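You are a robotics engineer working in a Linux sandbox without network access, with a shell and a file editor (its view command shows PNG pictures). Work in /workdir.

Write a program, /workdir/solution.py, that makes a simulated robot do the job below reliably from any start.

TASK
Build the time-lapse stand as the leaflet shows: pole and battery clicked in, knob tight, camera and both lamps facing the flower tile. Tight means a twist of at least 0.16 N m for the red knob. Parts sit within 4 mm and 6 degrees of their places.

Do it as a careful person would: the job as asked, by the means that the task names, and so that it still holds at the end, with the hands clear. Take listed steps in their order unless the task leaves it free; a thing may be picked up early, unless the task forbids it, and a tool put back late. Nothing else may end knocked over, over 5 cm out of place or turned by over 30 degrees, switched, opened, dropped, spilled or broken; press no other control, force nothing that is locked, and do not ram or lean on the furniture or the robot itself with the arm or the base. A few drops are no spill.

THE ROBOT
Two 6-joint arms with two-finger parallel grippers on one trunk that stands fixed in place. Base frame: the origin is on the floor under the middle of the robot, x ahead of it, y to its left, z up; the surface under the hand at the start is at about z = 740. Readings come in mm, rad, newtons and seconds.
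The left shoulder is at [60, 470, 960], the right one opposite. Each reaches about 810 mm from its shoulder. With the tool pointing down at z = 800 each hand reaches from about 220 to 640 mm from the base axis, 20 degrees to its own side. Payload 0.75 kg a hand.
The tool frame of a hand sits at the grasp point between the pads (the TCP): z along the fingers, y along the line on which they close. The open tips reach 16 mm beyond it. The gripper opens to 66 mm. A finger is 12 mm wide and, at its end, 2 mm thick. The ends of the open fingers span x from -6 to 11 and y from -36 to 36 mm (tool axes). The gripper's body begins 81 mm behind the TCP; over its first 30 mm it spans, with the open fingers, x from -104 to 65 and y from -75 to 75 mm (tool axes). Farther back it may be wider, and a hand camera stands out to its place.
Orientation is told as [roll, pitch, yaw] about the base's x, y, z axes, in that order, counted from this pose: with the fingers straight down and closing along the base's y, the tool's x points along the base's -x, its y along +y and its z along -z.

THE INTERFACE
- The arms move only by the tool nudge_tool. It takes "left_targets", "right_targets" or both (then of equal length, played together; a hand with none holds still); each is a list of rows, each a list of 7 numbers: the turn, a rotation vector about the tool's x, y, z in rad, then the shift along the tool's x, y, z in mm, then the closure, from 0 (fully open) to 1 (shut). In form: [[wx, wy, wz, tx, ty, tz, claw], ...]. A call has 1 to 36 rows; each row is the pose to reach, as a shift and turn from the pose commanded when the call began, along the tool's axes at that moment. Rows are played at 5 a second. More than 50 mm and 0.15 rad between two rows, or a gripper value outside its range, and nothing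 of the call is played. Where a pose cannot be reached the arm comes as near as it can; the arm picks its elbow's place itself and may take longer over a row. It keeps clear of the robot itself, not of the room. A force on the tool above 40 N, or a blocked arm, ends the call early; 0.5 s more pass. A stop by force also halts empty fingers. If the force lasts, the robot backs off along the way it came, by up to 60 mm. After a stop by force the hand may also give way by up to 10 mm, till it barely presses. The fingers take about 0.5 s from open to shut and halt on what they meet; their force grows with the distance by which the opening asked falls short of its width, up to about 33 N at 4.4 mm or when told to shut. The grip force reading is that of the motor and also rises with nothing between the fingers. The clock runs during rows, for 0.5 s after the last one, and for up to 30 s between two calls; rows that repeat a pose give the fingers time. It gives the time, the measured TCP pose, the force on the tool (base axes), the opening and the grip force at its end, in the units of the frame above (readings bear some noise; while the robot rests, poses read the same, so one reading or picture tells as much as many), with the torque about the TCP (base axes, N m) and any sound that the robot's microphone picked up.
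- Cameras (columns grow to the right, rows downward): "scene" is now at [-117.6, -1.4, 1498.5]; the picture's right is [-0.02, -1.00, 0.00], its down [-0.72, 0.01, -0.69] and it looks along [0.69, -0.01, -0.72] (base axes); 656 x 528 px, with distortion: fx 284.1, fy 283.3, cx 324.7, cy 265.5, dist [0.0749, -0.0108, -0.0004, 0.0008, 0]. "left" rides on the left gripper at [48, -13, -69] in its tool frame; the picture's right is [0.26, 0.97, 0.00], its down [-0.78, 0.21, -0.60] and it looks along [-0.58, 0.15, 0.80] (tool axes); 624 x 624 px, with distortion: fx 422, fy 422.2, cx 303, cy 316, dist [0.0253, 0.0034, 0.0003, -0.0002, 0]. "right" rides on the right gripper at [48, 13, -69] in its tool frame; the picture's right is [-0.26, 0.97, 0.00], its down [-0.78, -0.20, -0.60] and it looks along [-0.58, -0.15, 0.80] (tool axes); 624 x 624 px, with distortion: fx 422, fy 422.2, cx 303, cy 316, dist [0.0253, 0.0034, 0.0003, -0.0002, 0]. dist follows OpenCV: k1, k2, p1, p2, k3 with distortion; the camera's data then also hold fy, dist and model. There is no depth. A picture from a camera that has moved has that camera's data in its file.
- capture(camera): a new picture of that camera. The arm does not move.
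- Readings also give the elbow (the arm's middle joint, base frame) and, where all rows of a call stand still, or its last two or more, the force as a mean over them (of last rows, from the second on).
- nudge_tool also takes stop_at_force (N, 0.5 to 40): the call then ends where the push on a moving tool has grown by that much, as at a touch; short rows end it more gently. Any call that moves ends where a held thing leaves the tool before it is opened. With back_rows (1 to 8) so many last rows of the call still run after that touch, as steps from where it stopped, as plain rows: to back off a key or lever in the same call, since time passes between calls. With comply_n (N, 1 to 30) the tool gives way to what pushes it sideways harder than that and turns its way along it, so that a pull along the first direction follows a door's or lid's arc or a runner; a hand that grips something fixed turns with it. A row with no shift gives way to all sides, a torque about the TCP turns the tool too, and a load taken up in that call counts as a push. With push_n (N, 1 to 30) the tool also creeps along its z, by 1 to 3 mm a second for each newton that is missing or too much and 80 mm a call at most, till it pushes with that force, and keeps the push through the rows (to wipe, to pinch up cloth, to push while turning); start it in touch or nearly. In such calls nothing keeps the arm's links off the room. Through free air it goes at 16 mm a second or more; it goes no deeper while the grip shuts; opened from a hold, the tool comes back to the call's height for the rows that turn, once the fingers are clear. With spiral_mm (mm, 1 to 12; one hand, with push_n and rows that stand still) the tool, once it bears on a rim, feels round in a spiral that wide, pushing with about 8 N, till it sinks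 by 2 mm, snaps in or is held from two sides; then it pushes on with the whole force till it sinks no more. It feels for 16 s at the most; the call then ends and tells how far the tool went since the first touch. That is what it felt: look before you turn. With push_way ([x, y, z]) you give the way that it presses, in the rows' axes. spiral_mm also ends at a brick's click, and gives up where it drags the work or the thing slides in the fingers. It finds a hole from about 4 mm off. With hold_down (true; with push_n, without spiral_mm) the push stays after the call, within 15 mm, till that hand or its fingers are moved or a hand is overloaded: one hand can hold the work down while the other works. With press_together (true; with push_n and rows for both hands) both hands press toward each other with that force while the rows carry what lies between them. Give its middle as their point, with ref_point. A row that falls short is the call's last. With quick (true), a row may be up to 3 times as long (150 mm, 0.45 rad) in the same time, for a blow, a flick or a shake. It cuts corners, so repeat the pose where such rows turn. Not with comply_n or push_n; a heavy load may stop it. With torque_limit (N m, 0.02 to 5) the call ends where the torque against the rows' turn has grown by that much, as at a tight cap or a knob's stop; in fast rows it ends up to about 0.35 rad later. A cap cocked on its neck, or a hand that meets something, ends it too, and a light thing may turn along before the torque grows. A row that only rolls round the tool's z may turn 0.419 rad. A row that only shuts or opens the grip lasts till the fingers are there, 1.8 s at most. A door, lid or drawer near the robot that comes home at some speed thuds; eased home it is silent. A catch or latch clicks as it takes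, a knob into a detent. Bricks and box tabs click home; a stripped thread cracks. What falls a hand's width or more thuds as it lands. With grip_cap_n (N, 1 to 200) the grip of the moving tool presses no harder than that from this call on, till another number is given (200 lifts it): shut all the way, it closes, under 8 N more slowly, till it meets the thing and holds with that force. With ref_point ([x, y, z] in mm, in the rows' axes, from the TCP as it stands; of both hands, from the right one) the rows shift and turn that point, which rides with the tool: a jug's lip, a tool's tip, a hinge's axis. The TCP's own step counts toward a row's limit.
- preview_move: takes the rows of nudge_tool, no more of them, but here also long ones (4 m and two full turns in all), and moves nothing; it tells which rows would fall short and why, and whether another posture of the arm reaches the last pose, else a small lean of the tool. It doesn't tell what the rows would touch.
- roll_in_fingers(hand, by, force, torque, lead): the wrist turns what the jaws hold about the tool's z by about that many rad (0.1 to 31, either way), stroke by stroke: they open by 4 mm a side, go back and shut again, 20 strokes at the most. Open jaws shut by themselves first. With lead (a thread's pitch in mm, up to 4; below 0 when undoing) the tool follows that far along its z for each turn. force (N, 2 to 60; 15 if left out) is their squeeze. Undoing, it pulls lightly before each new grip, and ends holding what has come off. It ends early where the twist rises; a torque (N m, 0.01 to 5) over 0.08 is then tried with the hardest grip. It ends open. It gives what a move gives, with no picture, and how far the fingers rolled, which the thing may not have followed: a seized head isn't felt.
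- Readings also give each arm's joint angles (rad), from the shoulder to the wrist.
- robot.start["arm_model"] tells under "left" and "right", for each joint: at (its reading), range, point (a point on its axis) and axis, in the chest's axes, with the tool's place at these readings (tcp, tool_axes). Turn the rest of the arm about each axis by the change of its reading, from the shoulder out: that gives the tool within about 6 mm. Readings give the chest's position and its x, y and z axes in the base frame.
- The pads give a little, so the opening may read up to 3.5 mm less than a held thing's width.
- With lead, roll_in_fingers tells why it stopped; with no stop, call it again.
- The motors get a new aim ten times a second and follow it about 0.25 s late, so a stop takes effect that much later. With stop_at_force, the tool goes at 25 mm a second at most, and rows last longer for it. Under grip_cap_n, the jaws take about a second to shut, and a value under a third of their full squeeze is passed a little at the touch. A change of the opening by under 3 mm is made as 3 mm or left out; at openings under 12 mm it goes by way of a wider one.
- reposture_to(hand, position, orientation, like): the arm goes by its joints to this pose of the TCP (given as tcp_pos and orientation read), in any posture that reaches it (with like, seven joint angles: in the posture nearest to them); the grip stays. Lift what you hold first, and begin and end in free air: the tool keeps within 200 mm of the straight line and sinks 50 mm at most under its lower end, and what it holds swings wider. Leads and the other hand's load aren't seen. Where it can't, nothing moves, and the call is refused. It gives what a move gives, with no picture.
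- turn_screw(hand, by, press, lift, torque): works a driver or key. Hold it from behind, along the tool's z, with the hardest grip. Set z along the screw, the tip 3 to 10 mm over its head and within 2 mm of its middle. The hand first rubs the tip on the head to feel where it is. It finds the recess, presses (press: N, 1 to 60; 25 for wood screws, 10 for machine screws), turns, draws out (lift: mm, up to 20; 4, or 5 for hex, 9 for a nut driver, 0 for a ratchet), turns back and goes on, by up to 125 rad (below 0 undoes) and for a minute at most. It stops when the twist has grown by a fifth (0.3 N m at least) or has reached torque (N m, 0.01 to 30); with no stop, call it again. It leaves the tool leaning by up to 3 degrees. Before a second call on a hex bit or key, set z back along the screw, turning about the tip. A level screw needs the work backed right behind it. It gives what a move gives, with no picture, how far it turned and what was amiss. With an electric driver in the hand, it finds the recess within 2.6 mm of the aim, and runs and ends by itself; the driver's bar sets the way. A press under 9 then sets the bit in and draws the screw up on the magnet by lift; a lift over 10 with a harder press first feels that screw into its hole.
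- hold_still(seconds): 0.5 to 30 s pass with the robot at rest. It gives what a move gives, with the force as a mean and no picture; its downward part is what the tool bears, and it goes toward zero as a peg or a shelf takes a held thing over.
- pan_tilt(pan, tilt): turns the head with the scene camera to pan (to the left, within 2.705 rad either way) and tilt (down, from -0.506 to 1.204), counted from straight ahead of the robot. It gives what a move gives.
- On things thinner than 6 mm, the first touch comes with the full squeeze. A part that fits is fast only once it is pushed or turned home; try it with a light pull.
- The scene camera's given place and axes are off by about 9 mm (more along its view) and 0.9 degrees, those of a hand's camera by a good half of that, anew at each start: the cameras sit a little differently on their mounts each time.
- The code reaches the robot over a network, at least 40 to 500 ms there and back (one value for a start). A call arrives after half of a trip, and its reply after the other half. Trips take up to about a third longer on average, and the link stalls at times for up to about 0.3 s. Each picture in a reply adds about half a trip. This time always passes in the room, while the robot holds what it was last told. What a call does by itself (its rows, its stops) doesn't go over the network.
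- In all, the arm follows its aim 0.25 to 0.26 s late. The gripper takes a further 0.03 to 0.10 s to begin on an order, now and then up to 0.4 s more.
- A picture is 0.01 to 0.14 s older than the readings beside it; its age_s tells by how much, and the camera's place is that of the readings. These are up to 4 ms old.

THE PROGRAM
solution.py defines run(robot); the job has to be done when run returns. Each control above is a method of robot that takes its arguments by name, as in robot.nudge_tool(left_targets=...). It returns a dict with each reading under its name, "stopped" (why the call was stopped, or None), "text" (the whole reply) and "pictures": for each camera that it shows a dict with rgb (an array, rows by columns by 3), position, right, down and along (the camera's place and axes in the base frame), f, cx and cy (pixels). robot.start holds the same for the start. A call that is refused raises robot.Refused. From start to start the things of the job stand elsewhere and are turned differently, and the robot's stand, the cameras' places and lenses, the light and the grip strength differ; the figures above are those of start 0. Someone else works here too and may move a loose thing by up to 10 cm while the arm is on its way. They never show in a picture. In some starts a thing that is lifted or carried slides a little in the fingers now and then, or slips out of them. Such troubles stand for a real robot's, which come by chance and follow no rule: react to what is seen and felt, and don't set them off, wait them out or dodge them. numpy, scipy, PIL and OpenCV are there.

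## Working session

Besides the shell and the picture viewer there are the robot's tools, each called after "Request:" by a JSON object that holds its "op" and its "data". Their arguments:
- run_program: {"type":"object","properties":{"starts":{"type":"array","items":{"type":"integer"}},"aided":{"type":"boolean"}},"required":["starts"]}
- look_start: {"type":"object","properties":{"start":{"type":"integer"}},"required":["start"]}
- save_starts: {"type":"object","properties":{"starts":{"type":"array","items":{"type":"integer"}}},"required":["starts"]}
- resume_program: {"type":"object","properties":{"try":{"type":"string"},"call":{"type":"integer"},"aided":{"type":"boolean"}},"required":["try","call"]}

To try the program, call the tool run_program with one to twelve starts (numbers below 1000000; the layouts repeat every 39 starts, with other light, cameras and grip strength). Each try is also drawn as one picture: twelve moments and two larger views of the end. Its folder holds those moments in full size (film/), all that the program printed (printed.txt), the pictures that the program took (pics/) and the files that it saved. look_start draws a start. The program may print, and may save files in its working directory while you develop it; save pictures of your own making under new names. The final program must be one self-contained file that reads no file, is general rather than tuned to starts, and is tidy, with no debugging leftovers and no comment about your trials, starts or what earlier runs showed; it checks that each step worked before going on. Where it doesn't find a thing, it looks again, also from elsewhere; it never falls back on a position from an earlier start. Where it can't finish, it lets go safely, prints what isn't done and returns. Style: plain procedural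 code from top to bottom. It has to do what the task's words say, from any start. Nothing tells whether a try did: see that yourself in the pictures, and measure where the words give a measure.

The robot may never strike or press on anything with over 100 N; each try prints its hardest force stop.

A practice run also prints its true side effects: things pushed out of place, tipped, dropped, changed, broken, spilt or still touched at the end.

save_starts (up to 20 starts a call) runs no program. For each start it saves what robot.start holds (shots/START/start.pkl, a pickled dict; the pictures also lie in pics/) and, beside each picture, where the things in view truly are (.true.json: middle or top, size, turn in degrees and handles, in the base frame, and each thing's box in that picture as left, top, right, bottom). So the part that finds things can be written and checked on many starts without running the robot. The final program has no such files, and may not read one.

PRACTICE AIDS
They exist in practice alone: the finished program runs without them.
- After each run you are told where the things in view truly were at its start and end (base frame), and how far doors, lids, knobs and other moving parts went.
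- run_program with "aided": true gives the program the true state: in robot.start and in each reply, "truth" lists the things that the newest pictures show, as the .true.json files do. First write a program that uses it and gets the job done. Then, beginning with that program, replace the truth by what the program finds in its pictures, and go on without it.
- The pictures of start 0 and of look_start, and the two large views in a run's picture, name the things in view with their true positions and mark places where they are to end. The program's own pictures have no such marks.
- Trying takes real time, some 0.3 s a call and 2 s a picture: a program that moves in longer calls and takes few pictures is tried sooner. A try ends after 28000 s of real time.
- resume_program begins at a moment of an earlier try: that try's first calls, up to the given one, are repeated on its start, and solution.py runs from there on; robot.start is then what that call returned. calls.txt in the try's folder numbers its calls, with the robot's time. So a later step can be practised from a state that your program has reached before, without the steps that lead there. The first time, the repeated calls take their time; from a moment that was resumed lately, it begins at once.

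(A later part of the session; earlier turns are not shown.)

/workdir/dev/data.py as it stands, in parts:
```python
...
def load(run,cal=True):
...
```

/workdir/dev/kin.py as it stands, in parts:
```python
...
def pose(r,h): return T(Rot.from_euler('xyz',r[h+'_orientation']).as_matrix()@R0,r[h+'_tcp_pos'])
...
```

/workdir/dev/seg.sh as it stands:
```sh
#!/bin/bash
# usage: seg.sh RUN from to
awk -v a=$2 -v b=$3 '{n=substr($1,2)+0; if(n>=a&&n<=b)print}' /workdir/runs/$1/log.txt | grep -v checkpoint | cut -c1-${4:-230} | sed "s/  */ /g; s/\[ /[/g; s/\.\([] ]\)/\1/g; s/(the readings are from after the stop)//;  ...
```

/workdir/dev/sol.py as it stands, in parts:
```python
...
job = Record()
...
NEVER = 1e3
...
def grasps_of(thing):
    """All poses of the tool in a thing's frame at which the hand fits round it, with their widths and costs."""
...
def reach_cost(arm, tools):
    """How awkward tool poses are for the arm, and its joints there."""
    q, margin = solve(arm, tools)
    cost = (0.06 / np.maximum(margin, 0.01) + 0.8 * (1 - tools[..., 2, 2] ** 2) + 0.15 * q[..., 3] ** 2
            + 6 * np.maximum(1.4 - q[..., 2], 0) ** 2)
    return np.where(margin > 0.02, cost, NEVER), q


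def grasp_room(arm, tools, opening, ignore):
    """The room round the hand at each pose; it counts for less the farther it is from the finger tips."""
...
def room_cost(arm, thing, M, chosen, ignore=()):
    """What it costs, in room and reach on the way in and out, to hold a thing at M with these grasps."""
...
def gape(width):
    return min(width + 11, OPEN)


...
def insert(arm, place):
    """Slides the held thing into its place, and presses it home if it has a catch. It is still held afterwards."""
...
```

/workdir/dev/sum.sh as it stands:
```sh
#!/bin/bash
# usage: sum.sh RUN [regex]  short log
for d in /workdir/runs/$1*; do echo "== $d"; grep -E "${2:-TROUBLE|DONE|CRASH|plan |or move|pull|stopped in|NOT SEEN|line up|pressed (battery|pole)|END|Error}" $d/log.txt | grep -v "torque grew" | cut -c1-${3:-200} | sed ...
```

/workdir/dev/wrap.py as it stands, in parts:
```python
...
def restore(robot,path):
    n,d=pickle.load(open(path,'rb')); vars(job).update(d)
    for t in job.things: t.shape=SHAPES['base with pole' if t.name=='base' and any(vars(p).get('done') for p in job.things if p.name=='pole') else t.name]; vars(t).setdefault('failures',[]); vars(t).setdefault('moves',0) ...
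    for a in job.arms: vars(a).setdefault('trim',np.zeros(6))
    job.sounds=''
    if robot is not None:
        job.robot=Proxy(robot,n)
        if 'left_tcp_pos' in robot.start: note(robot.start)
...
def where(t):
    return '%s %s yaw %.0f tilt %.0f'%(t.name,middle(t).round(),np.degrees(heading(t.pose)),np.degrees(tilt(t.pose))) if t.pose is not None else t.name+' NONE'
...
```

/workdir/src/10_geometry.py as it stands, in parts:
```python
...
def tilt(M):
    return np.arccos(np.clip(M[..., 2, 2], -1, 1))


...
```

```bash
cd /workdir; dev/sum.sh 056 "TROUBLE|DONE|CRASH|WATCH|stopped in|NOT SEEN|line up|END|Error" 170; for d in runs/056*; do grep checkpoint $d/log.txt | tail -1; done
```

```text
== /workdir/runs/056_start1
[66] TROUBLE the base is not where it was
[167] nudge_tool {'push_n': 2, 'spiral_mm': 3} | the right went: [1.3, 2.4, -6.1] / stopped in row 2 (right hand): it sank and bears again, or is held from two sides;
[180] DONE battery [482 -150 778] yaw -91 tilt 0
[199] nudge_tool {'push_n': 2, 'spiral_mm': 3} | the right went: [2.2, 1.1, -3.6] / stopped in row 2 (right hand): it sank and bears again, or is held from two sides;
[207] DONE tile [377 -71 768] yaw 89 tilt 0
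[232] DONE lamp [378 25 814] yaw -0 tilt 0
[331] DONE lamp [378 -167 814] yaw 179 tilt 0
[359] DONE pole [482 -71 847] yaw -90 tilt 0
[386] DONE boom [451 -72 919] yaw -91 tilt 0
[672] DONE knob [483 -72 935] yaw -91 tilt 0
[703] DONE camera [378 -71 913] yaw -91 tilt 0
[758] DONE weight [535 -72 919] yaw 149 tilt 0
[762] line up [-3.5 -4.1]
[776] line up [-0.3 -0.3]
[786] END
== /workdir/runs/056_start13
[139] nudge_tool {'push_n': 2, 'spiral_mm': 3} | the left went: [-2.4, -0.6, -5.3] / stopped in row 2 (left hand): it sank and bears again, or is held from two sides;
[151] DONE battery [518 65 778] yaw 176 tilt 0
[180] DONE tile [433 -33 768] yaw 86 tilt 0
[198] nudge_tool {'push_n': 2, 'spiral_mm': 3} | the left went: [0.0, -3.2, -18.1] / stopped in row 2 (left hand): it sank and bears again, or is held from two sides;
[206] DONE lamp [338 -25 814] yaw 85 tilt 0
[253] nudge_tool {'push_n': 2, 'spiral_mm': 3} | the left went: [2.3, -0.1, -13.9] / stopped in row 2 (left hand): it sank and bears again, or is held from two sides;
[389] nudge_tool {'push_n': 2, 'spiral_mm': 3} | the left went: [6.3, 6.4, -19.0] / stopped in row 2 (left hand): it sank and bears again, or is held from two sides; 
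[392] TROUBLE the lamp would not go into its place
[437] DONE lamp [527 -41 814] yaw -94 tilt 0
[523] TROUBLE the pole would not go into its place
[530] nudge_tool {} | stopped in row 3 (left hand): the force on the tool passed its limit at 46 N ; 
[530] TROUBLE in recover the left arm was stopped: stopped in row 3 (left hand): the force on the tool passed its limit at 46 N ; th
[536] nudge_tool {} | stopped in row 3 (left hand): the force on the tool passed its limit at 49 N ; 
[536] TROUBLE in recover the left arm was stopped: stopped in row 3 (left hand): the force on the tool passed its limit at 49 N ; th
[542] nudge_tool {} | stopped in row 3 (left hand): the force on the tool passed its limit at 43 N ; 
[542] TROUBLE in recover the left arm was stopped: stopped in row 3 (left hand): the force on the tool passed its limit at 43 N ; th
[552] nudge_tool {} | heard: thud / stopped in row 21 (left hand): the force on the tool passed its limit at 45 N ; 
[552] TROUBLE the left arm was stopped: stopped in row 21 (left hand): the force on the tool passed its limit at 45 N ; the commande
[559] nudge_tool {} | stopped in row 3 (left hand): the force on the tool passed its limit at 44 N ; 
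[559] TROUBLE in recover the left arm was stopped: stopped in row 3 (left hand): the force on the tool passed its limit at 44 N ; th
[566] nudge_tool {} | stopped in row 3 (left hand): the force on the tool passed its limit at 41 N ; 
[566] TROUBLE in recover the left arm was stopped: stopped in row 3 (left hand): the force on the tool passed its limit at 41 N ; th
[572] nudge_tool {} | stopped in row 3 (left hand): the force on the tool passed its limit at 45 N ; 
[572] TROUBLE in recover the left arm was stopped: stopped in row 3 (left hand): the force on the tool passed its limit at 45 N ; th
[574] TROUBLE the right camera has no free view of [373 490 779]
[580] nudge_tool {} | the left forearm leant on something, up to 6 N / stopped in row 3 (left hand): the force on the tool passed its limit at 42 N (the readings are 
[580] TROUBLE in recover the left arm was stopped: stopped in row 3 (left hand): the force on the tool passed its limit at 42 N ; th
[586] nudge_tool {} | stopped in row 3 (left hand): the force on the tool passed its limit at 40 N ; 
[586] TROUBLE in recover the left arm was stopped: stopped in row 3 (left hand): the force on the tool passed its limit at 40 N ; th
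[592] nudge_tool {} | stopped in row 3 (left hand): the force on the tool passed its limit at 40 N ; 
[592] TROUBLE in recover the left arm was stopped: stopped in row 3 (left hand): the force on the tool passed its limit at 40 N ; th
[594] TROUBLE the right camera has no free view of [384 436 779]
[601] nudge_tool {} | stopped in row 3 (left hand): the force on the tool passed its limit at 48 N ; 
[601] TROUBLE in recover the left arm was stopped: stopped in row 3 (left hand): the force on the tool passed its limit at 48 N ; th
[608] nudge_tool {} | stopped in row 3 (left hand): the force on the tool passed its limit at 40 N ; 
[608] TROUBLE in recover the left arm was stopped: stopped in row 3 (left hand): the force on the tool passed its limit at 40 N ; th
[615] nudge_tool {} | stopped in row 3 (left hand): the force on the tool passed its limit at 46 N ; 
[615] TROUBLE in recover the left arm was stopped: stopped in row 3 (left hand): the force on the tool passed its limit at 46 N ; th
[617] TROUBLE the right camera has no free view of [397 508 780]
[623] nudge_tool {} | stopped in row 3 (left hand): the force on the tool passed its limit at 48 N ; 
[623] TROUBLE in recover the left arm was stopped: stopped in row 3 (left hand): the force on the tool passed its limit at 48 N ; th
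[630] nudge_tool {} | the left forearm leant on something, up to 38 N / hardest press of base, trunk or arm so far: 36 N / stopped in row 3 (left hand): the force on 
[630] TROUBLE in recover the left arm was stopped: stopped in row 3 (left hand): the force on the tool passed its limit at 41 N ; th
[636] nudge_tool {} | hardest press of base, trunk or arm so far: 36 N / stopped in row 3 (left hand): the force on the tool passed its limit at 40 N (the readings ar
[636] TROUBLE in recover the left arm was stopped: stopped in row 3 (left hand): the force on the tool passed its limit at 40 N ; th
[638] TROUBLE the right camera has no free view of [407 459 779]
[644] nudge_tool {} | hardest press of base, trunk or arm so far: 36 N / stopped in row 3 (left hand): the force on the tool passed its limit at 42 N (the readings ar
[644] TROUBLE in recover the left arm was stopped: stopped in row 3 (left hand): the force on the tool passed its limit at 42 N ; th
[650] nudge_tool {} | hardest press of base, trunk or arm so far: 36 N / stopped in row 3 (left hand): the force on the tool passed its limit at 41 N (the readings ar
[650] TROUBLE in recover the left arm was stopped: stopped in row 3 (left hand): the force on the tool passed its limit at 41 N ; th
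[657] nudge_tool {} | hardest press of base, trunk or arm so far: 36 N / stopped in row 3 (left hand): the force on the tool passed its limit at 46 N (the readings ar
[657] TROUBLE in recover the left arm was stopped: stopped in row 3 (left hand): the force on the tool passed its limit at 46 N ; th
[659] TROUBLE the right camera has no free view of [399 500 781]
[666] nudge_tool {} | hardest press of base, trunk or arm so far: 36 N / stopped in row 3 (left hand): the force on the tool passed its limit at 40 N (the readings ar
[666] TROUBLE in recover the left arm was stopped: stopped in row 3 (left hand): the force on the tool passed its limit at 40 N ; th
[672] nudge_tool {} | hardest press of base, trunk or arm so far: 36 N / stopped in row 3 (left hand): the force on the tool passed its limit at 41 N (the readings ar
[672] TROUBLE in recover the left arm was stopped: stopped in row 3 (left hand): the force on the tool passed its limit at 41 N ; th
[678] nudge_tool {} | hardest press of base, trunk or arm so far: 36 N / stopped in row 3 (left hand): the force on the tool passed its limit at 40 N (the readings ar
[678] TROUBLE in recover the left arm was stopped: stopped in row 3 (left hand): the force on the tool passed its limit at 40 N ; th
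[680] TROUBLE the right camera has no free view of [391 496 778]
[686] nudge_tool {} | hardest press of base, trunk or arm so far: 36 N / stopped in row 3 (left hand): the force on the tool passed its limit at 40 N (the readings ar
[686] TROUBLE in recover the left arm was stopped: stopped in row 3 (left hand): the force on the tool passed its limit at 40 N ; th
[692] nudge_tool {} | hardest press of base, trunk or arm so far: 36 N / stopped in row 3 (left hand): the force on the tool passed its limit at 41 N (the readings ar
[692] TROUBLE in recover the left arm was stopped: stopped in row 3 (left hand): the force on the tool passed its limit at 41 N ; th
[698] nudge_tool {} | hardest press of base, trunk or arm so far: 36 N / stopped in row 3 (left hand): the force on the tool passed its limit at 41 N (the readings ar
[698] TROUBLE in recover the left arm was stopped: stopped in row 3 (left hand): the force on the tool passed its limit at 41 N ; th
[700] TROUBLE the right camera has no free view of [391 503 779]
[706] nudge_tool {} | hardest press of base, trunk or arm so far: 36 N / stopped in row 3 (left hand): the force on the tool passed its limit at 40 N (the readings ar
[706] TROUBLE in recover the left arm was stopped: stopped in row 3 (left hand): the force on the tool passed its limit at 40 N ; th
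[712] nudge_tool {} | hardest press of base, trunk or arm so far: 36 N / stopped in row 3 (left hand): the force on the tool passed its limit at 42 N (the readings ar
[712] TROUBLE in recover the left arm was stopped: stopped in row 3 (left hand): the force on the tool passed its limit at 42 N ; th
[718] nudge_tool {} | hardest press of base, trunk or arm so far: 36 N / stopped in row 3 (left hand): the force on the tool passed its limit at 41 N (the readings ar
[718] TROUBLE in recover the left arm was stopped: stopped in row 3 (left hand): the force on the tool passed its limit at 41 N ; th
[720] TROUBLE the right camera has no free view of [407 498 778]
[726] nudge_tool {} | hardest press of base, trunk or arm so far: 36 N / stopped in row 3 (left hand): the force on the tool passed its limit at 40 N (the readings ar
[726] TROUBLE in recover the left arm was stopped: stopped in row 3 (left hand): the force on the tool passed its limit at 40 N ; th
[732] nudge_tool {} | hardest press of base, trunk or arm so far: 36 N / stopped in row 3 (left hand): the force on the tool passed its limit at 41 N (the readings ar
[732] TROUBLE in recover the left arm was stopped: stopped in row 3 (left hand): the force on the tool passed its limit at 41 N ; th
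[738] nudge_tool {} | hardest press of base, trunk or arm so far: 36 N / stopped in row 3 (left hand): the force on the tool passed its limit at 43 N (the readings ar
[738] TROUBLE in recover the left arm was stopped: stopped in row 3 (left hand): the force on the tool passed its limit at 43 N ; th
[740] TROUBLE the right camera has no free view of [393 476 779]
[746] nudge_tool {} | hardest press of base, trunk or arm so far: 36 N / stopped in row 3 (left hand): the force on the tool passed its limit at 43 N (the readings ar
[746] TROUBLE in recover the left arm was stopped: stopped in row 3 (left hand): the force on the tool passed its limit at 43 N ; th
[752] nudge_tool {} | hardest press of base, trunk or arm so far: 36 N / stopped in row 3 (left hand): the force on the tool passed its limit at 41 N (the readings ar
[752] TROUBLE in recover the left arm was stopped: stopped in row 3 (left hand): the force on the tool passed its limit at 41 N ; th
[758] nudge_tool {} | hardest press of base, trunk or arm so far: 36 N / stopped in row 3 (left hand): the force on the tool passed its limit at 44 N (the readings ar
[758] TROUBLE in recover the left arm was stopped: stopped in row 3 (left hand): the force on the tool passed its limit at 44 N ; th
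[760] TROUBLE the right camera has no free view of [392 457 779]
[766] nudge_tool {} | hardest press of base, trunk or arm so far: 36 N / stopped in row 3 (left hand): the force on the tool passed its limit at 45 N (the readings ar
[766] TROUBLE in recover the left arm was stopped: stopped in row 3 (left hand): the force on the tool passed its limit at 45 N ; th
[773] nudge_tool {} | hardest press of base, trunk or arm so far: 36 N / stopped in row 3 (left hand): the force on the tool passed its limit at 41 N (the readings ar
[773] TROUBLE in recover the left arm was stopped: stopped in row 3 (left hand): the force on the tool passed its limit at 41 N ; th
[779] nudge_tool {} | hardest press of base, trunk or arm so far: 36 N / stopped in row 3 (left hand): the force on the tool passed its limit at 40 N (the readings ar
[779] TROUBLE in recover the left arm was stopped: stopped in row 3 (left hand): the force on the tool passed its limit at 40 N ; th
[781] TROUBLE the right camera has no free view of [411 440 779]
[787] nudge_tool {} | hardest press of base, trunk or arm so far: 36 N / stopped in row 3 (left hand): the force on the tool passed its limit at 42 N (the readings ar
[787] TROUBLE in recover the left arm was stopped: stopped in row 3 (left hand): the force on the tool passed its limit at 42 N ; th
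[793] nudge_tool {} | hardest press of base, trunk or arm so far: 36 N / stopped in row 3 (left hand): the force on the tool passed its limit at 40 N (the readings ar
[793] TROUBLE in recover the left arm was stopped: stopped in row 3 (left hand): the force on the tool passed its limit at 40 N ; th
[799] nudge_tool {} | the left forearm leant on something, up to 6 N / hardest press of base, trunk or arm so far: 36 N / stopped in row 3 (left hand): the force on t
[799] TROUBLE in recover the left arm was stopped: stopped in row 3 (left hand): the force on the tool passed its limit at 43 N ; th
[801] TROUBLE the right camera has no free view of [393 499 780]
[808] nudge_tool {} | hardest press of base, trunk or arm so far: 36 N / stopped in row 3 (left hand): the force on the tool passed its limit at 48 N (the readings ar
[808] TROUBLE in recover the left arm was stopped: stopped in row 3 (left hand): the force on the tool passed its limit at 48 N ; th
[815] nudge_tool {} | hardest press of base, trunk or arm so far: 36 N / stopped in row 3 (left hand): the force on the tool passed its limit at 43 N (the readings ar
[815] TROUBLE in recover the left arm was stopped: stopped in row 3 (left hand): the force on the tool passed its limit at 43 N ; th
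[821] nudge_tool {} | hardest press of base, trunk or arm so far: 36 N / stopped in row 3 (left hand): the force on the tool passed its limit at 40 N (the readings ar
[821] TROUBLE in recover the left arm was stopped: stopped in row 3 (left hand): the force on the tool passed its limit at 40 N ; th
[823] TROUBLE the right camera has no free view of [397 469 779]
[829] nudge_tool {} | hardest press of base, trunk or arm so far: 36 N / stopped in row 3 (left hand): the force on the tool passed its limit at 44 N (the readings ar
[829] TROUBLE in recover the left arm was stopped: stopped in row 3 (left hand): the force on the tool passed its limit at 44 N ; th
[835] nudge_tool {} | hardest press of base, trunk or arm so far: 36 N / stopped in row 3 (left hand): the force on the tool passed its limit at 42 N (the readings ar
[835] TROUBLE in recover the left arm was stopped: stopped in row 3 (left hand): the force on the tool passed its limit at 42 N ; th
[841] nudge_tool {} | hardest press of base, trunk or arm so far: 36 N / stopped in row 3 (left hand): the force on the tool passed its limit at 44 N (the readings ar
[841] TROUBLE in recover the left arm was stopped: stopped in row 3 (left hand): the force on the tool passed its limit at 44 N ; th
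[898] TROUBLE the pole is not to be seen
[904] nudge_tool {} | hardest press of base, trunk or arm so far: 36 N / stopped in row 3 (left hand): the force on the tool passed its limit at 40 N (the readings ar
[904] TROUBLE in recover the left arm was stopped: stopped in row 3 (left hand): the force on the tool passed its limit at 40 N ; th
[910] nudge_tool {} | hardest press of base, trunk or arm so far: 36 N / stopped in row 3 (left hand): the force on the tool passed its limit at 42 N (the readings ar
[910] TROUBLE in recover the left arm was stopped: stopped in row 3 (left hand): the force on the tool passed its limit at 42 N ; th
[917] nudge_tool {} | hardest press of base, trunk or arm so far: 36 N / stopped in row 3 (left hand): the force on the tool passed its limit at 48 N (the readings ar
[917] TROUBLE in recover the left arm was stopped: stopped in row 3 (left hand): the force on the tool passed its limit at 48 N ; th
[926] nudge_tool {} | hardest press of base, trunk or arm so far: 36 N / stopped in row 3 (left hand): the force on the tool passed its limit at 42 N (the readings ar
[926] TROUBLE in recover the left arm was stopped: stopped in row 3 (left hand): the force on the tool passed its limit at 42 N ; th
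[933] nudge_tool {} | hardest press of base, trunk or arm so far: 36 N / stopped in row 3 (left hand): the force on the tool passed its limit at 40 N (the readings ar
[933] TROUBLE in recover the left arm was stopped: stopped in row 3 (left hand): the force on the tool passed its limit at 40 N ; th
[940] nudge_tool {} | hardest press of base, trunk or arm so far: 36 N / stopped in row 3 (left hand): the force on the tool passed its limit at 40 N (the readings ar
[940] TROUBLE in recover the left arm was stopped: stopped in row 3 (left hand): the force on the tool passed its limit at 40 N ; th
[944] END
== /workdir/runs/056_start34
[97] nudge_tool {} | stopped in row 3 (right hand): the held thing left the tool; 
[208] DONE battery [500 -19 778] yaw -0 tilt 0
[244] DONE tile [421 -123 768] yaw 180 tilt 0
[289] nudge_tool {'push_n': 2, 'spiral_mm': 3} | the left went: [-4.5, 2.9, -9.8] / stopped in row 2 (left hand): it sank and bears again, or is held from two sides; 
[330] DONE lamp [326 -122 814] yaw 90 tilt 0
[415] TROUBLE no hand can bring the lamp to its place
[423] TROUBLE no hand can bring the lamp to its place
[431] TROUBLE no hand can bring the lamp to its place
[439] TROUBLE no hand can bring the lamp to its place
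[447] TROUBLE no hand can bring the lamp to its place
[455] TROUBLE no hand can bring the lamp to its place
[463] TROUBLE no hand can bring the lamp to its place
[474] TROUBLE no hand can bring the lamp to its place
[482] TROUBLE no hand can bring the lamp to its place
[490] TROUBLE no hand can bring the lamp to its place
[498] TROUBLE no hand can bring the lamp to its place
[506] TROUBLE no hand can bring the lamp to its place
[514] TROUBLE no hand can bring the lamp to its place
[524] END
== /workdir/runs/056_start5
[77] TROUBLE the fingers did not close on the base
[183] DONE battery [270 -89 778] yaw -179 tilt 0
[216] DONE tile [346 17 768] yaw -179 tilt 0
[235] nudge_tool {'push_n': 2, 'spiral_mm': 3} | the left went: [2.9, -1.3, -17.9] / stopped in row 2 (left hand): it sank and bears again, or is held from two sides;
[243] DONE lamp [252 16 815] yaw 91 tilt 0
[266] nudge_tool {'push_n': 2, 'spiral_mm': 3} | the left went: [6.7, -0.4, -13.9] / stopped in row 2 (left hand): it sank and bears again, or is held from two sides;
[321] nudge_tool {'push_n': 2, 'spiral_mm': 3} | the left went: [-3.6, 1.3, -14.1] / stopped in row 2 (left hand): it sank and bears again, or is held from two sides;
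[332] DONE lamp [442 20 814] yaw -89 tilt 0
[351] nudge_tool {'push_n': 2, 'spiral_mm': 3} | the left went: [-2.4, 4.4, -21.1] / stopped in row 2 (left hand): it sank and bears again, or is held from two sides;
[366] DONE pole [349 -88 846] yaw -89 tilt 0
[395] DONE boom [347 -55 919] yaw -179 tilt 0
[602] DONE knob [348 -89 936] yaw 165 tilt 0
[615] nudge_tool {} | stopped in row 2 (right hand): the force on the tool passed its limit at 40 N ; 
[615] TROUBLE the right arm was stopped: stopped in row 2 (right hand): the force on the tool passed its limit at 40 N ; the command
[697] DONE camera [348 16 913] yaw -180 tilt 0
[729] DONE weight [348 -141 920] yaw 90 tilt 0
[733] line up [-5.3 -6.9]
[750] line up [-0.9 -1.7]
[757] END
[772] checkpoint 772 cpu 103 wall 1202 sim 1340
[843] checkpoint 843 cpu 172 wall 1600 sim 1777
[510] checkpoint 510 cpu 100 wall 715 sim 816
[746] checkpoint 746 cpu 97 wall 1150 sim 1291
```

```bash
cd /workdir; dev/seg.sh 056_start13 437 553 190 | grep -v "travel"
```

```text
[437] holder base 0.99 24 [-0 0 -0 -0.1 -0.2 -0.4]
[437] sits? lamp 0.99 0.49 93.2
[437] sits lamp 0.99 93 [-0.1 -0.2 0.7 -0 0.1 -1.1]
[437] DONE lamp [527 -41 814] yaw -94 tilt 0
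[441] plan pole [612 388 831] yaw -82 tilt 0 4.88 l w26 z94 22>22 to [440 71]S
[443] seen pole 0.83 67 [0.1 0.9 -0.7 -1.4 0.1 0.4]
[447] closed left 26 25.4 [0.1 0.3 0 -0.1 -0.8 -0.5]
[449] grip pole 0.66 93 [-0.1 1 -0 -1.7 -0.3 -0 ]
[451] grip pole 0.7 91 [0 0.1 0.1 0.2 -0.1 -0 ]
[451] holder base 0.9 236 [0 -0 0 0.3 0.2 0 ]
[463] hover 5 [-0.3 0 -0.4 -0.3 -1.6 -1.6]
[464] sunk {} 2.2 [0.5 -0.1 0.1 0.7 2.2 -2.2] [1.6 -2.5 4.1]
[465] nudge_tool {'push_n': 2, 'spiral_mm': 3} | the left went: [-1.2, 0.4, -1.1]
[465] sunk {'spiral_mm': 3} 3.2 [0.5 -0.4 0.6 0.9 0.7 -3.3] [-6 6 0.9]
[466] sunk {} 3.4 [0.4 -0.2 -0.3 1.2 0.7 -3.4] [-4.8 2.9 5.3]
[470] grip pole 0.76 89 [0.2 3.5 -0.1 -0 0.4 -1.9]
[470] holder base 0.91 204 [0 -0 0 0.1 0.1 0.2]
[476] hover 2 [-0.1 -0.1 -0.1 0.2 -0.8 1.2]
[477] sunk {} 0.8 [0.5 -0.3 -0.1 1.2 1.3 -0.8] [0 -2.5 2.1]
[478] nudge_tool {'push_n': 2, 'spiral_mm': 3} | the left went: [0.7, 0.2, -0.8]
[478] sunk {'spiral_mm': 3} 1.6 [0.7 -0.9 -1.2 1.5 2.2 -1.6] [0.6 -2.4 2 ]
[479] sunk {} 1.6 [0.7 -1 -0.6 1.3 2.3 -1.6] [2.5 -7.5 3.8]
[483] grip pole 0.81 94 [0.1 2 0 -0.6 0.2 0.5]
[483] holder base 0.91 203 [-0 0 0 -0 0.1 -0.2]
[485] hover 0 [0 -0.1 0 -0.5 -0.7 2 ]
[486] sunk {} 1.6 [0.1 -0.2 -0.1 -0 0.6 -1.6] [-0.4 0.2 4.9]
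[487] nudge_tool {'push_n': 2, 'spiral_mm': 3} | the left went: [2.8, 0.2, -0.2]
[487] sunk {'spiral_mm': 3} 1.7 [-0.2 0.4 -0.4 -1.4 3.1 -1.7] [-8.1 10.2 3.3]
[488] sunk {} 1.8 [-0.1 0.3 -0.2 -0.1 3.7 -1.8] [-5.7 7.2 4.6]
[492] grip pole 0.73 87 [0.1 -3.2 0.1 1.4 0.1 -2.2]
[492] holder base 0.91 204 [0 0 0 -0.1 0 0 ]
[494] hover 0 [-0.2 -0.1 0.2 0.8 0.2 1.7]
[495] sunk {} -0.1 [0.1 0.2 -0.3 0.6 0.2 0.1] [1 -2.3 7 ]
[496] nudge_tool {'push_n': 2, 'spiral_mm': 3} | the left went: [0.7, 0.5, -0.9]
[496] sunk {'spiral_mm': 3} 0.7 [0.7 -0.5 0.3 1 1.8 -0.7] [5.5 -8.6 1.9]
[497] sunk {} 0.8 [0.8 -0.5 -0.4 1.1 1.3 -0.8] [6.2 -10.6 4.9]
[501] grip pole 0.82 91 [-0.2 2.2 -0.1 -0.9 -0.2 1.3]
[501] holder base 0.92 213 [-0 -0 -0 0 0 -0.1]
[505] hover 1 [-0.2 -0.1 0.3 0.1 -0.5 0.1]
[506] sunk {} 1.7 [0.1 -0.1 -0.3 0.8 0.1 -1.7] [-0.9 1.1 2.5]
[507] nudge_tool {'push_n': 2, 'spiral_mm': 3} | the left went: [0.0, 0.3, -0.6]
[507] sunk {'spiral_mm': 3} 2.2 [0.4 -0.4 -0.9 0.8 0.8 -2.2] [0.5 -2.9 2.8]
[508] sunk {} 2.4 [0.5 -0.6 0.3 0.8 1.2 -2.4] [-4.9 2.7 4.2]
[512] grip pole 0.84 93 [-0.1 2 -0.1 -0.4 -0.1 0 ]
[512] holder base 0.91 205 [0 0 0 -0 0 0]
[518] hover 2 [0.1 0 -0.2 0.4 -0.5 -0.2]
[519] sunk {} 2.5 [0.7 -0.4 -0 2 1.6 -2.5] [-0.9 0 2.2]
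[520] nudge_tool {'push_n': 2, 'spiral_mm': 3} | the left went: [1.9, 0.1, -0.7]
[520] sunk {'spiral_mm': 3} 3.1 [0.4 -0.4 0.7 1.5 3.4 -3.1] [3.6 -4.5 6.7]
[521] sunk {} 3.1 [0.4 -0.3 0.6 1.5 3.2 -3.1] [4 -6.2 1.6]
[523] TROUBLE the pole would not go into its place
[529] grip pole 0.86 95 [0.2 1.6 0.1 1 0.2 -0.3]
[530] nudge_tool {} | stopped in row 3 (left hand): the force on the tool passed its limit at 46 N ; 
[530] TROUBLE in recover the left arm was stopped: stopped in row 3 (left hand): the force on the tool passed its limit at 46 N ; the commanded pose is 
[535] grip pole 0.88 93 [0 -0 0 0 -0 0]
[536] nudge_tool {} | stopped in row 3 (left hand): the force on the tool passed its limit at 49 N ; 
[536] TROUBLE in recover the left arm was stopped: stopped in row 3 (left hand): the force on the tool passed its limit at 49 N ; the commanded pose is 
[541] grip pole 0.85 95 [-0 0 -0 0 0 -0]
[542] nudge_tool {} | stopped in row 3 (left hand): the force on the tool passed its limit at 43 N ; 
[542] TROUBLE in recover the left arm was stopped: stopped in row 3 (left hand): the force on the tool passed its limit at 43 N ; the commanded pose is 
[549] plan pole [288 406 753] yaw 180 tilt 89 7.14 l w26 z91 44>45 to [441 72]S
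[551] seen pole 0.5 86 [-4.7 -1.1 -1.6 0.8 7.6 3.4]
[552] nudge_tool {} | heard: thud / stopped in row 21 (left hand): the force on the tool passed its limit at 45 N ; 
[552] TROUBLE the left arm was stopped: stopped in row 21 (left hand): the force on the tool passed its limit at 45 N ; the commanded pose is now the me
```

```bash
cd /workdir; ls runs/056_start13/ck_* | tr '\n' ' ' | sed 's/runs.056_start13.//g'; cat dev/pics.py | head -20; python dev/pics.py 056_start13 2 624 451 501; python - <<'E'
import json,glob
d=json.load(open(sorted(glob.glob('/workdir/shots/13/pics/*scene*.true.json'))[0]))
x=d if isinstance(d,list) else d.get('things',d)
print([t for t in x if 'pole' in t['name']][0])
E
```

```text
ck_119.pkl ck_151.pkl ck_180.pkl ck_206.pkl ck_226.pkl ck_261.pkl ck_291.pkl ck_406.pkl ck_437.pkl ck_544.pkl ck_574.pkl ck_594.pkl ck_617.pkl ck_638.pkl ck_659.pkl ck_680.pkl ck_700.pkl ck_720.pkl ck_740.pkl ck_760.pkl ck_781.pkl ck_801.pkl ck_823.pkl ck_843.pkl import sys,glob,cv2,numpy as np,os
# usage: pics.py run cols size call...   (hand pictures, turned upright)
r=sorted(glob.glob('/workdir/runs/'+sys.argv[1]+'*'))[-1]; fs=sorted(glob.glob(r+'/pics/*.png'),key=lambda f:int(os.path.basename(f).split('_')[0])); cols,size=int(sys.argv[2]),int(sys.argv[3])
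caps=[int(l.split()[0]) for l in open(r+'/calls.txt') if 'capture' in l]; fs=fs[::-1]; N=dict(zip(fs,caps[::-1])); fs=fs[::-1]; num=lambda f:N.get(f,0); sel=[]
for i in sys.argv[4:]:
    a,b=map(int,i.split(':')) if ':' in i else (int(i),int(i))
    sel+=[f for f in fs if a<=num(f)<=b] or [f for f in fs if num(f)<=b][-1:]
ims=[]
for f in sel:
    im=cv2.imread(f); im=im if 'scene' in f else im[::-1,::-1]
    im=cv2.resize((255*(im/230.).clip(0,1)**0.7).astype(np.uint8),(size,size),interpolation=cv2.INTER_AREA); cv2.putText(im,'%d %s'%(num(f),f.split('_')[-1][:-4]),(3,13),0,.45,(0,255,255)); ims.append(im)
while len(ims)%cols: ims.append(0*ims[0])
cv2.imwrite('/tmp/a.png',np.vstack([np.hstack(ims[i:i+cols]) for i in range(0,len(ims),cols)]))
{'name': 'square pole', 'centre': [611.0, 390.0, 833.0], 'size': [26.0, 26.0, 174.0], 'yaw': -83.0, 'tilt': 0, 'foot_top_z': [746.0, 920.0], 'box': [193, 276, 213, 311]}
```

View /tmp/a.png

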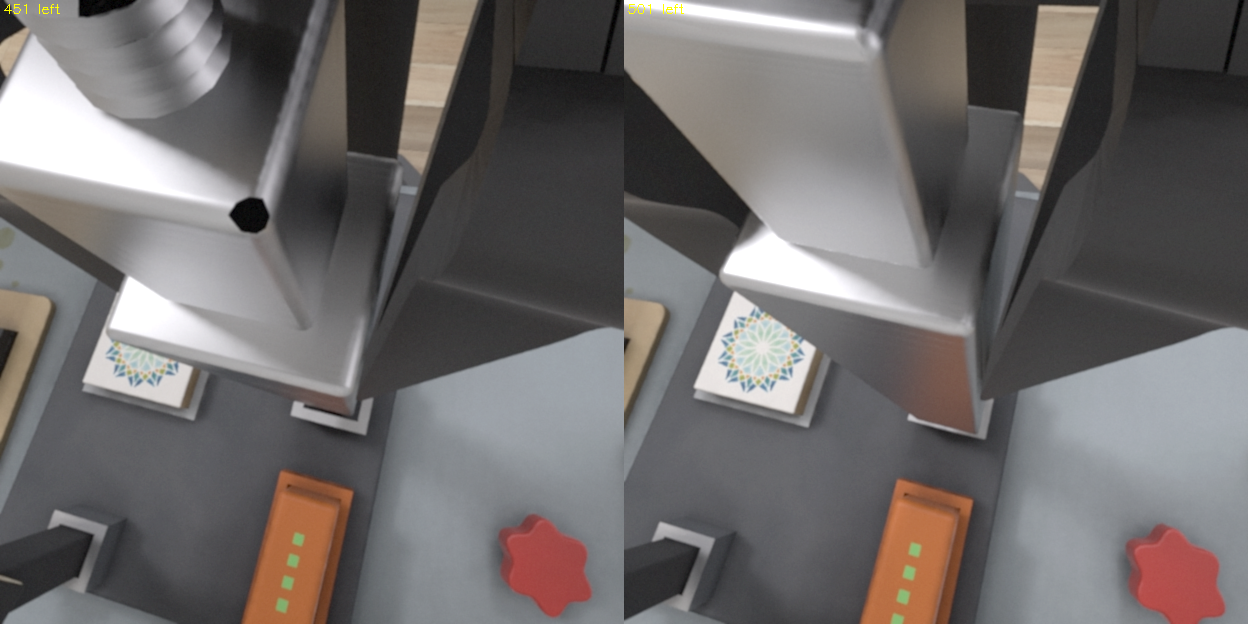

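```bash
cd /workdir; cat > dev/ins.py <<'E'
import sys,glob,re
for f in sorted(glob.glob('/workdir/runs/'+sys.argv[1]+'*/log.txt')):
    out=[]; plan=''; last=None; cur=None
    for l in open(f):
        if ' plan ' in l or ' or move ' in l: plan=l
        m=re.match(r'\[(\d+)\] grip (\w+) ([\d.]+)',l)
        if m: name,score=m[2],m[3]
        if ' closed ' in l: last=None; w=l.split()[2][0]+l.split()[3]
        m=re.match(r'\[(\d+)\] sunk (\{.*\}) (\S+) \[(.*?)\]',l)
        if m:
            if last is None: out.append('\n  %s %s %s g%s:'%(m[1],name,w,score))
            v=m[4].split()
            out.append(('s' if 'spiral' in m[2] else 'p')+'%.0f'%float(m[3])+('' if 'spiral' in m[2] or last=='s' else '(%s,%s)'%(v[3],v[4]))); last='s' if 'spiral' in m[2] else 'p'
        if ' in? ' in l: v=l.split('[')[2].replace(']','').split(); out.append('<tilt %.0f>'%max(abs(float(v[0])),abs(float(v[1]))))
        if ' hover ' in l and last: last='h'
    print(f.split('/')[3],' '.join(out))
E
python dev/ins.py 056; dev/seg.sh 056_start34 330 424 200 | grep "plan\|or move\|TROUBLE\|put down"; dev/seg.sh 056_start5 602 630 170 | grep -v travel
```

```text
056_start1 
  166 battery r26 g0.96: p1(0.6,-0.2) s7 <tilt 2> 
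  198 tile r56 g1.0: p2(-0.1,0.7) s5 <tilt 0> 
  224 lamp l44.0 g0.89: p17(0.2,0.) <tilt 1> 
  296 lamp r18.0 g0.95: p8(-0.4,-0.6) <tilt 0> p8(-0.2,-0.7) <tilt 0> p7(-0.1,-0.8) s18 <tilt 1> 
  349 pole l26 g0.82: p25(1.2,1.2) <tilt 1> 
  378 boom r32 g0.87: p19(-0.1,0.4) <tilt 0> 
  695 camera r56.0 g0.91: p7(1.1,1.1) <tilt 0> 
  744 weight r38 g0.97: p11(0.2,-0.4) <tilt 1>
056_start13 
  138 battery l26 g0.94: p3(0.8,0.9) s8 <tilt 1> 
  172 tile r56 g1.0: p5(-0.1,-1.3) <tilt 0> 
  197 lamp l44.0 g0.83: p1(-0.2,-0.4) s19 <tilt 2> 
  252 lamp l18.0 g0.91: p1(-1.8,-0.2) s15 <tilt 0> 
  282 lamp l44.0 g0.83: p5(0.1,1.5) s13 <tilt 1> 
  310 lamp l44.0 g0.91: p1(1.3,0.5) s2 p2 p1(1.2,3.1) s1 p2 p1(1.3,2.1) s2 p2 p1(1.3,2.1) s2 p2 p2(1.3,2.8) s2 p2 p-3(0.9,1.8) s16 <tilt 10> 
  428 lamp l44.0 g0.96: p-0(-0.4,-0.5) s16 <tilt 2> 
  464 pole l26 g0.7: p2(0.7,2.2) s3 p3 p1(1.2,1.3) s2 p2 p2(-0.,0.6) s2 p2 p-0(0.6,0.2) s1 p1 p2(0.8,0.1) s2 p2 p2(2.,1.6) s3 p3
056_start34 
  195 battery l56 g0.99: p5(-0.8,-0.7) <tilt 0> 
  232 tile r56 g0.98: p4(0.5,0.3) <tilt 0> 
  288 lamp l18.0 g0.86: p-1(1.2,-1.1) s9 <tilt 3> 
  321 lamp r44.0 g0.88: p7(-0.2,0.1) s19 <tilt 1>
056_start5 
  169 battery r56 g0.99: p4(-0.4,-1.2) <tilt 4> 
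  208 tile r56 g0.99: p4(-0.2,0.) <tilt 0> 
  234 lamp l44.0 g0.9: p0(0.2,-0.6) s18 <tilt 2> 
  265 lamp l18.0 g0.82: p1(-0.6,0.2) s14 <tilt 2> 
  303 lamp l44.0 g0.95: p0(1.,1.8) s2 p2 p0(2.5,1.3) s15 <tilt 2> 
  350 pole l26 g0.8: p1(1.6,0.8) s22 <tilt 0> 
  385 boom r32 g0.89: p14(0.4,-0.2) <tilt 0> 
  689 camera r56.0 g0.88: p8(-0.,-0.3) <tilt 0> 
  719 weight l38 g0.98: p14(-0.3,-1.7) <tilt 1>
[334] plan lamp [605 148 760] yaw 137 tilt 92 1000.0 []
[334] or move boom [510 -258 763] yaw -93 tilt 1 91.12 r w32 z19 1>0 to [545 -492]
[334] or move pole [575 239 831] yaw -94 tilt 0 88.8 l w26 z134 52>37 to [467 518]
[334] or move weight [616 284 755] yaw 126 tilt 0 92.26 l w38 z16 30>30 to [431 370]
[356] put down pole [0.1 0.2 -0.1 -0.8 0.1 -2.3]
[363] plan lamp [604 148 760] yaw 137 tilt 92 1000.0 []
[363] or move boom [510 -259 764] yaw -94 tilt 1 91.1 r w32 z19 1>0 to [533 -470]
[363] or move weight [616 284 755] yaw 126 tilt 1 91.93 l w38 z18 16>15 to [596 439]
[384] put down boom [-0.1 0.4 0 -1.8 -0.6 -1.8]
[391] plan lamp [605 148 759] yaw 137 tilt 92 1000.0 []
[391] or move weight [615 284 756] yaw 126 tilt 0 91.87 l w38 z18 14>15 to [393 360]
[408] put down weight [0.2 0.3 -0.3 -0.5 -0.1 0 ]
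[415] plan lamp [604 148 760] yaw 137 tilt 92 1000.0 []
[415] TROUBLE no hand can bring the lamp to its place
[423] plan lamp [605 148 760] yaw 137 tilt 92 1000.0 []
[423] TROUBLE no hand can bring the lamp to its place
[602] DONE knob [348 -89 936] yaw 165 tilt 0
[606] plan camera [560 -369 759] yaw 69 tilt 90 14.93 r w56 z23 7>7 to [434 -479]; r w56 z35 37>52 to [378 -233]; r w56 z34 15>15 to [346 19]S
[608] seen camera 0.89 224 [0.7 -0.4 -0.2 -0.3 -0 -0.5]
[615] nudge_tool {} | stopped in row 2 (right hand): the force on the tool passed its limit at 40 N ; 
[615] TROUBLE the right arm was stopped: stopped in row 2 (right hand): the force on the tool passed its limit at 40 N ; the command
[626] plan camera [577 -375 760] yaw 69 tilt 91 15.35 r w26 z23 6>7 to [346 -305]; r w56 z35 37>52 to [413 -454]; r w56 z34 15>14 to [346 19]S
[628] seen camera 0.93 198 [-1.4 -0.9 0.3 0.9 0.5 -0.1]
```

```bash
cd /workdir; python dev/pics.py 056_start5 3 416 608 624 628; cp /tmp/a.png /tmp/b.png; python dev/pics.py 056_start34 3 416 412:415 333; python -c "
import cv2,numpy as np; cv2.imwrite('/tmp/a.png',np.vstack([cv2.imread('/tmp/b.png'),cv2.imread('/tmp/a.png')[:416]]))"; ls runs/056_start34/ck_4* | head -3
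cat > /tmp/t.py <<'E'
import sys; sys.path.insert(0,'/workdir/dev')
from wrap import *
restore(None,'/workdir/runs/056_start34/ck_415.pkl'); sol.trace=lambda *a:None
for t in job.things: print(where(t))
t=[t for t in job.things if t.name=='lamp' and not t.done][0]; g=grasps_of(t); print(t.pose.round(2))
T=t.pose@g.poses
for arm in job.arms:
    c=reach_cost(arm,T)[0]; ok=np.flatnonzero((c<NEVER)&(T[:,2,2]<-0.35))
    r=room_cost(arm,t,t.pose,ok) if len(ok) else np.array([])
    print(arm.name,len(ok),[(int(g.widths[i]),int(g.poses[i,2,3]),int(180-np.degrees(tilt(T[i]))),round(float(c[i]),1),round(float(x),1)) for i,x in zip(ok,r) if x<NEVER])
    if len(ok): print([(int(g.widths[i]),int(g.poses[i,2,3]),int(180-np.degrees(tilt(T[i]))),grasp_room(arm,T[[i]],gape(g.widths[i]),[t]).round(1)[0].item()) for i in ok[::3]])
E
cd /tmp; timeout 200 python t.py
```

```text
runs/056_start34/ck_411.pkl
runs/056_start34/ck_419.pkl
runs/056_start34/ck_427.pklTraceback (most recent call last):
  File "/tmp/t.py", line 3, in <module>
    restore(None,'/workdir/runs/056_start34/ck_415.pkl'); sol.trace=lambda *a:None
    ~~~~~~~^^^^^^^^^^^^^^^^^^^^^^^^^^^^^^^^^^^^^^^^^^^^^
  File "/workdir/dev/wrap.py", line 34, in restore
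    n,d=pickle.load(open(path,'rb')); vars(job).update(d)
                    ~~~~^^^^^^^^^^^
FileNotFoundError: [Errno 2] No such file or directory: '/workdir/runs/056_start34/ck_415.pkl'
```

View /tmp/a.png

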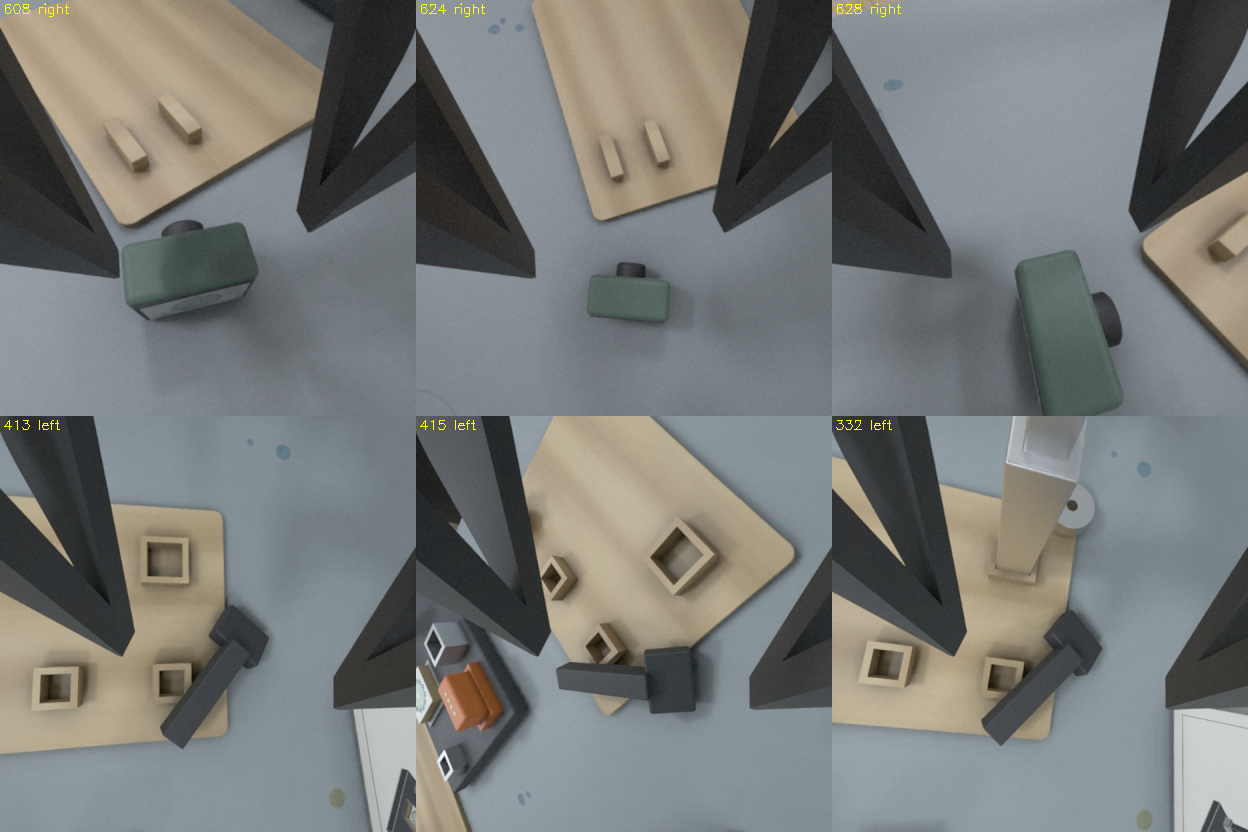

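```bash
cd /tmp; sed -i 's/ck_415/ck_419/' t.py; timeout 200 python t.py | cut -c1-1500
```

```text
base [421. -84. 763.] yaw -0 tilt 0
lamp board [504. 198. 750.] yaw -94 tilt 0
boom board [ 504. -311.  748.] yaw 87 tilt 0
leaflet [835. -77. 873.] yaw -88 tilt 0
battery [500. -19. 777.] yaw -0 tilt 0
knob [413. 154. 758.] yaw -93 tilt 1
tile [ 421. -124.  768.] yaw 180 tilt 0
camera [ 570. -365.  765.] yaw 87 tilt 0
boom [ 563. -476.  759.] yaw 80 tilt 0
pole [475. 432. 753.] yaw -129 tilt 90
lamp [ 326. -123.  814.] yaw 90 tilt 0
lamp [604. 148. 760.] yaw 137 tilt 92
weight [393. 360. 750.] yaw -36 tilt 0
[[ -0.73   0.13   0.67 568.63]
 [  0.67  -0.07   0.74 107.19]
 [  0.14   0.99  -0.04 769.01]
 [  0.     0.     0.     1.  ]]
left 0 []
right 0 []
```

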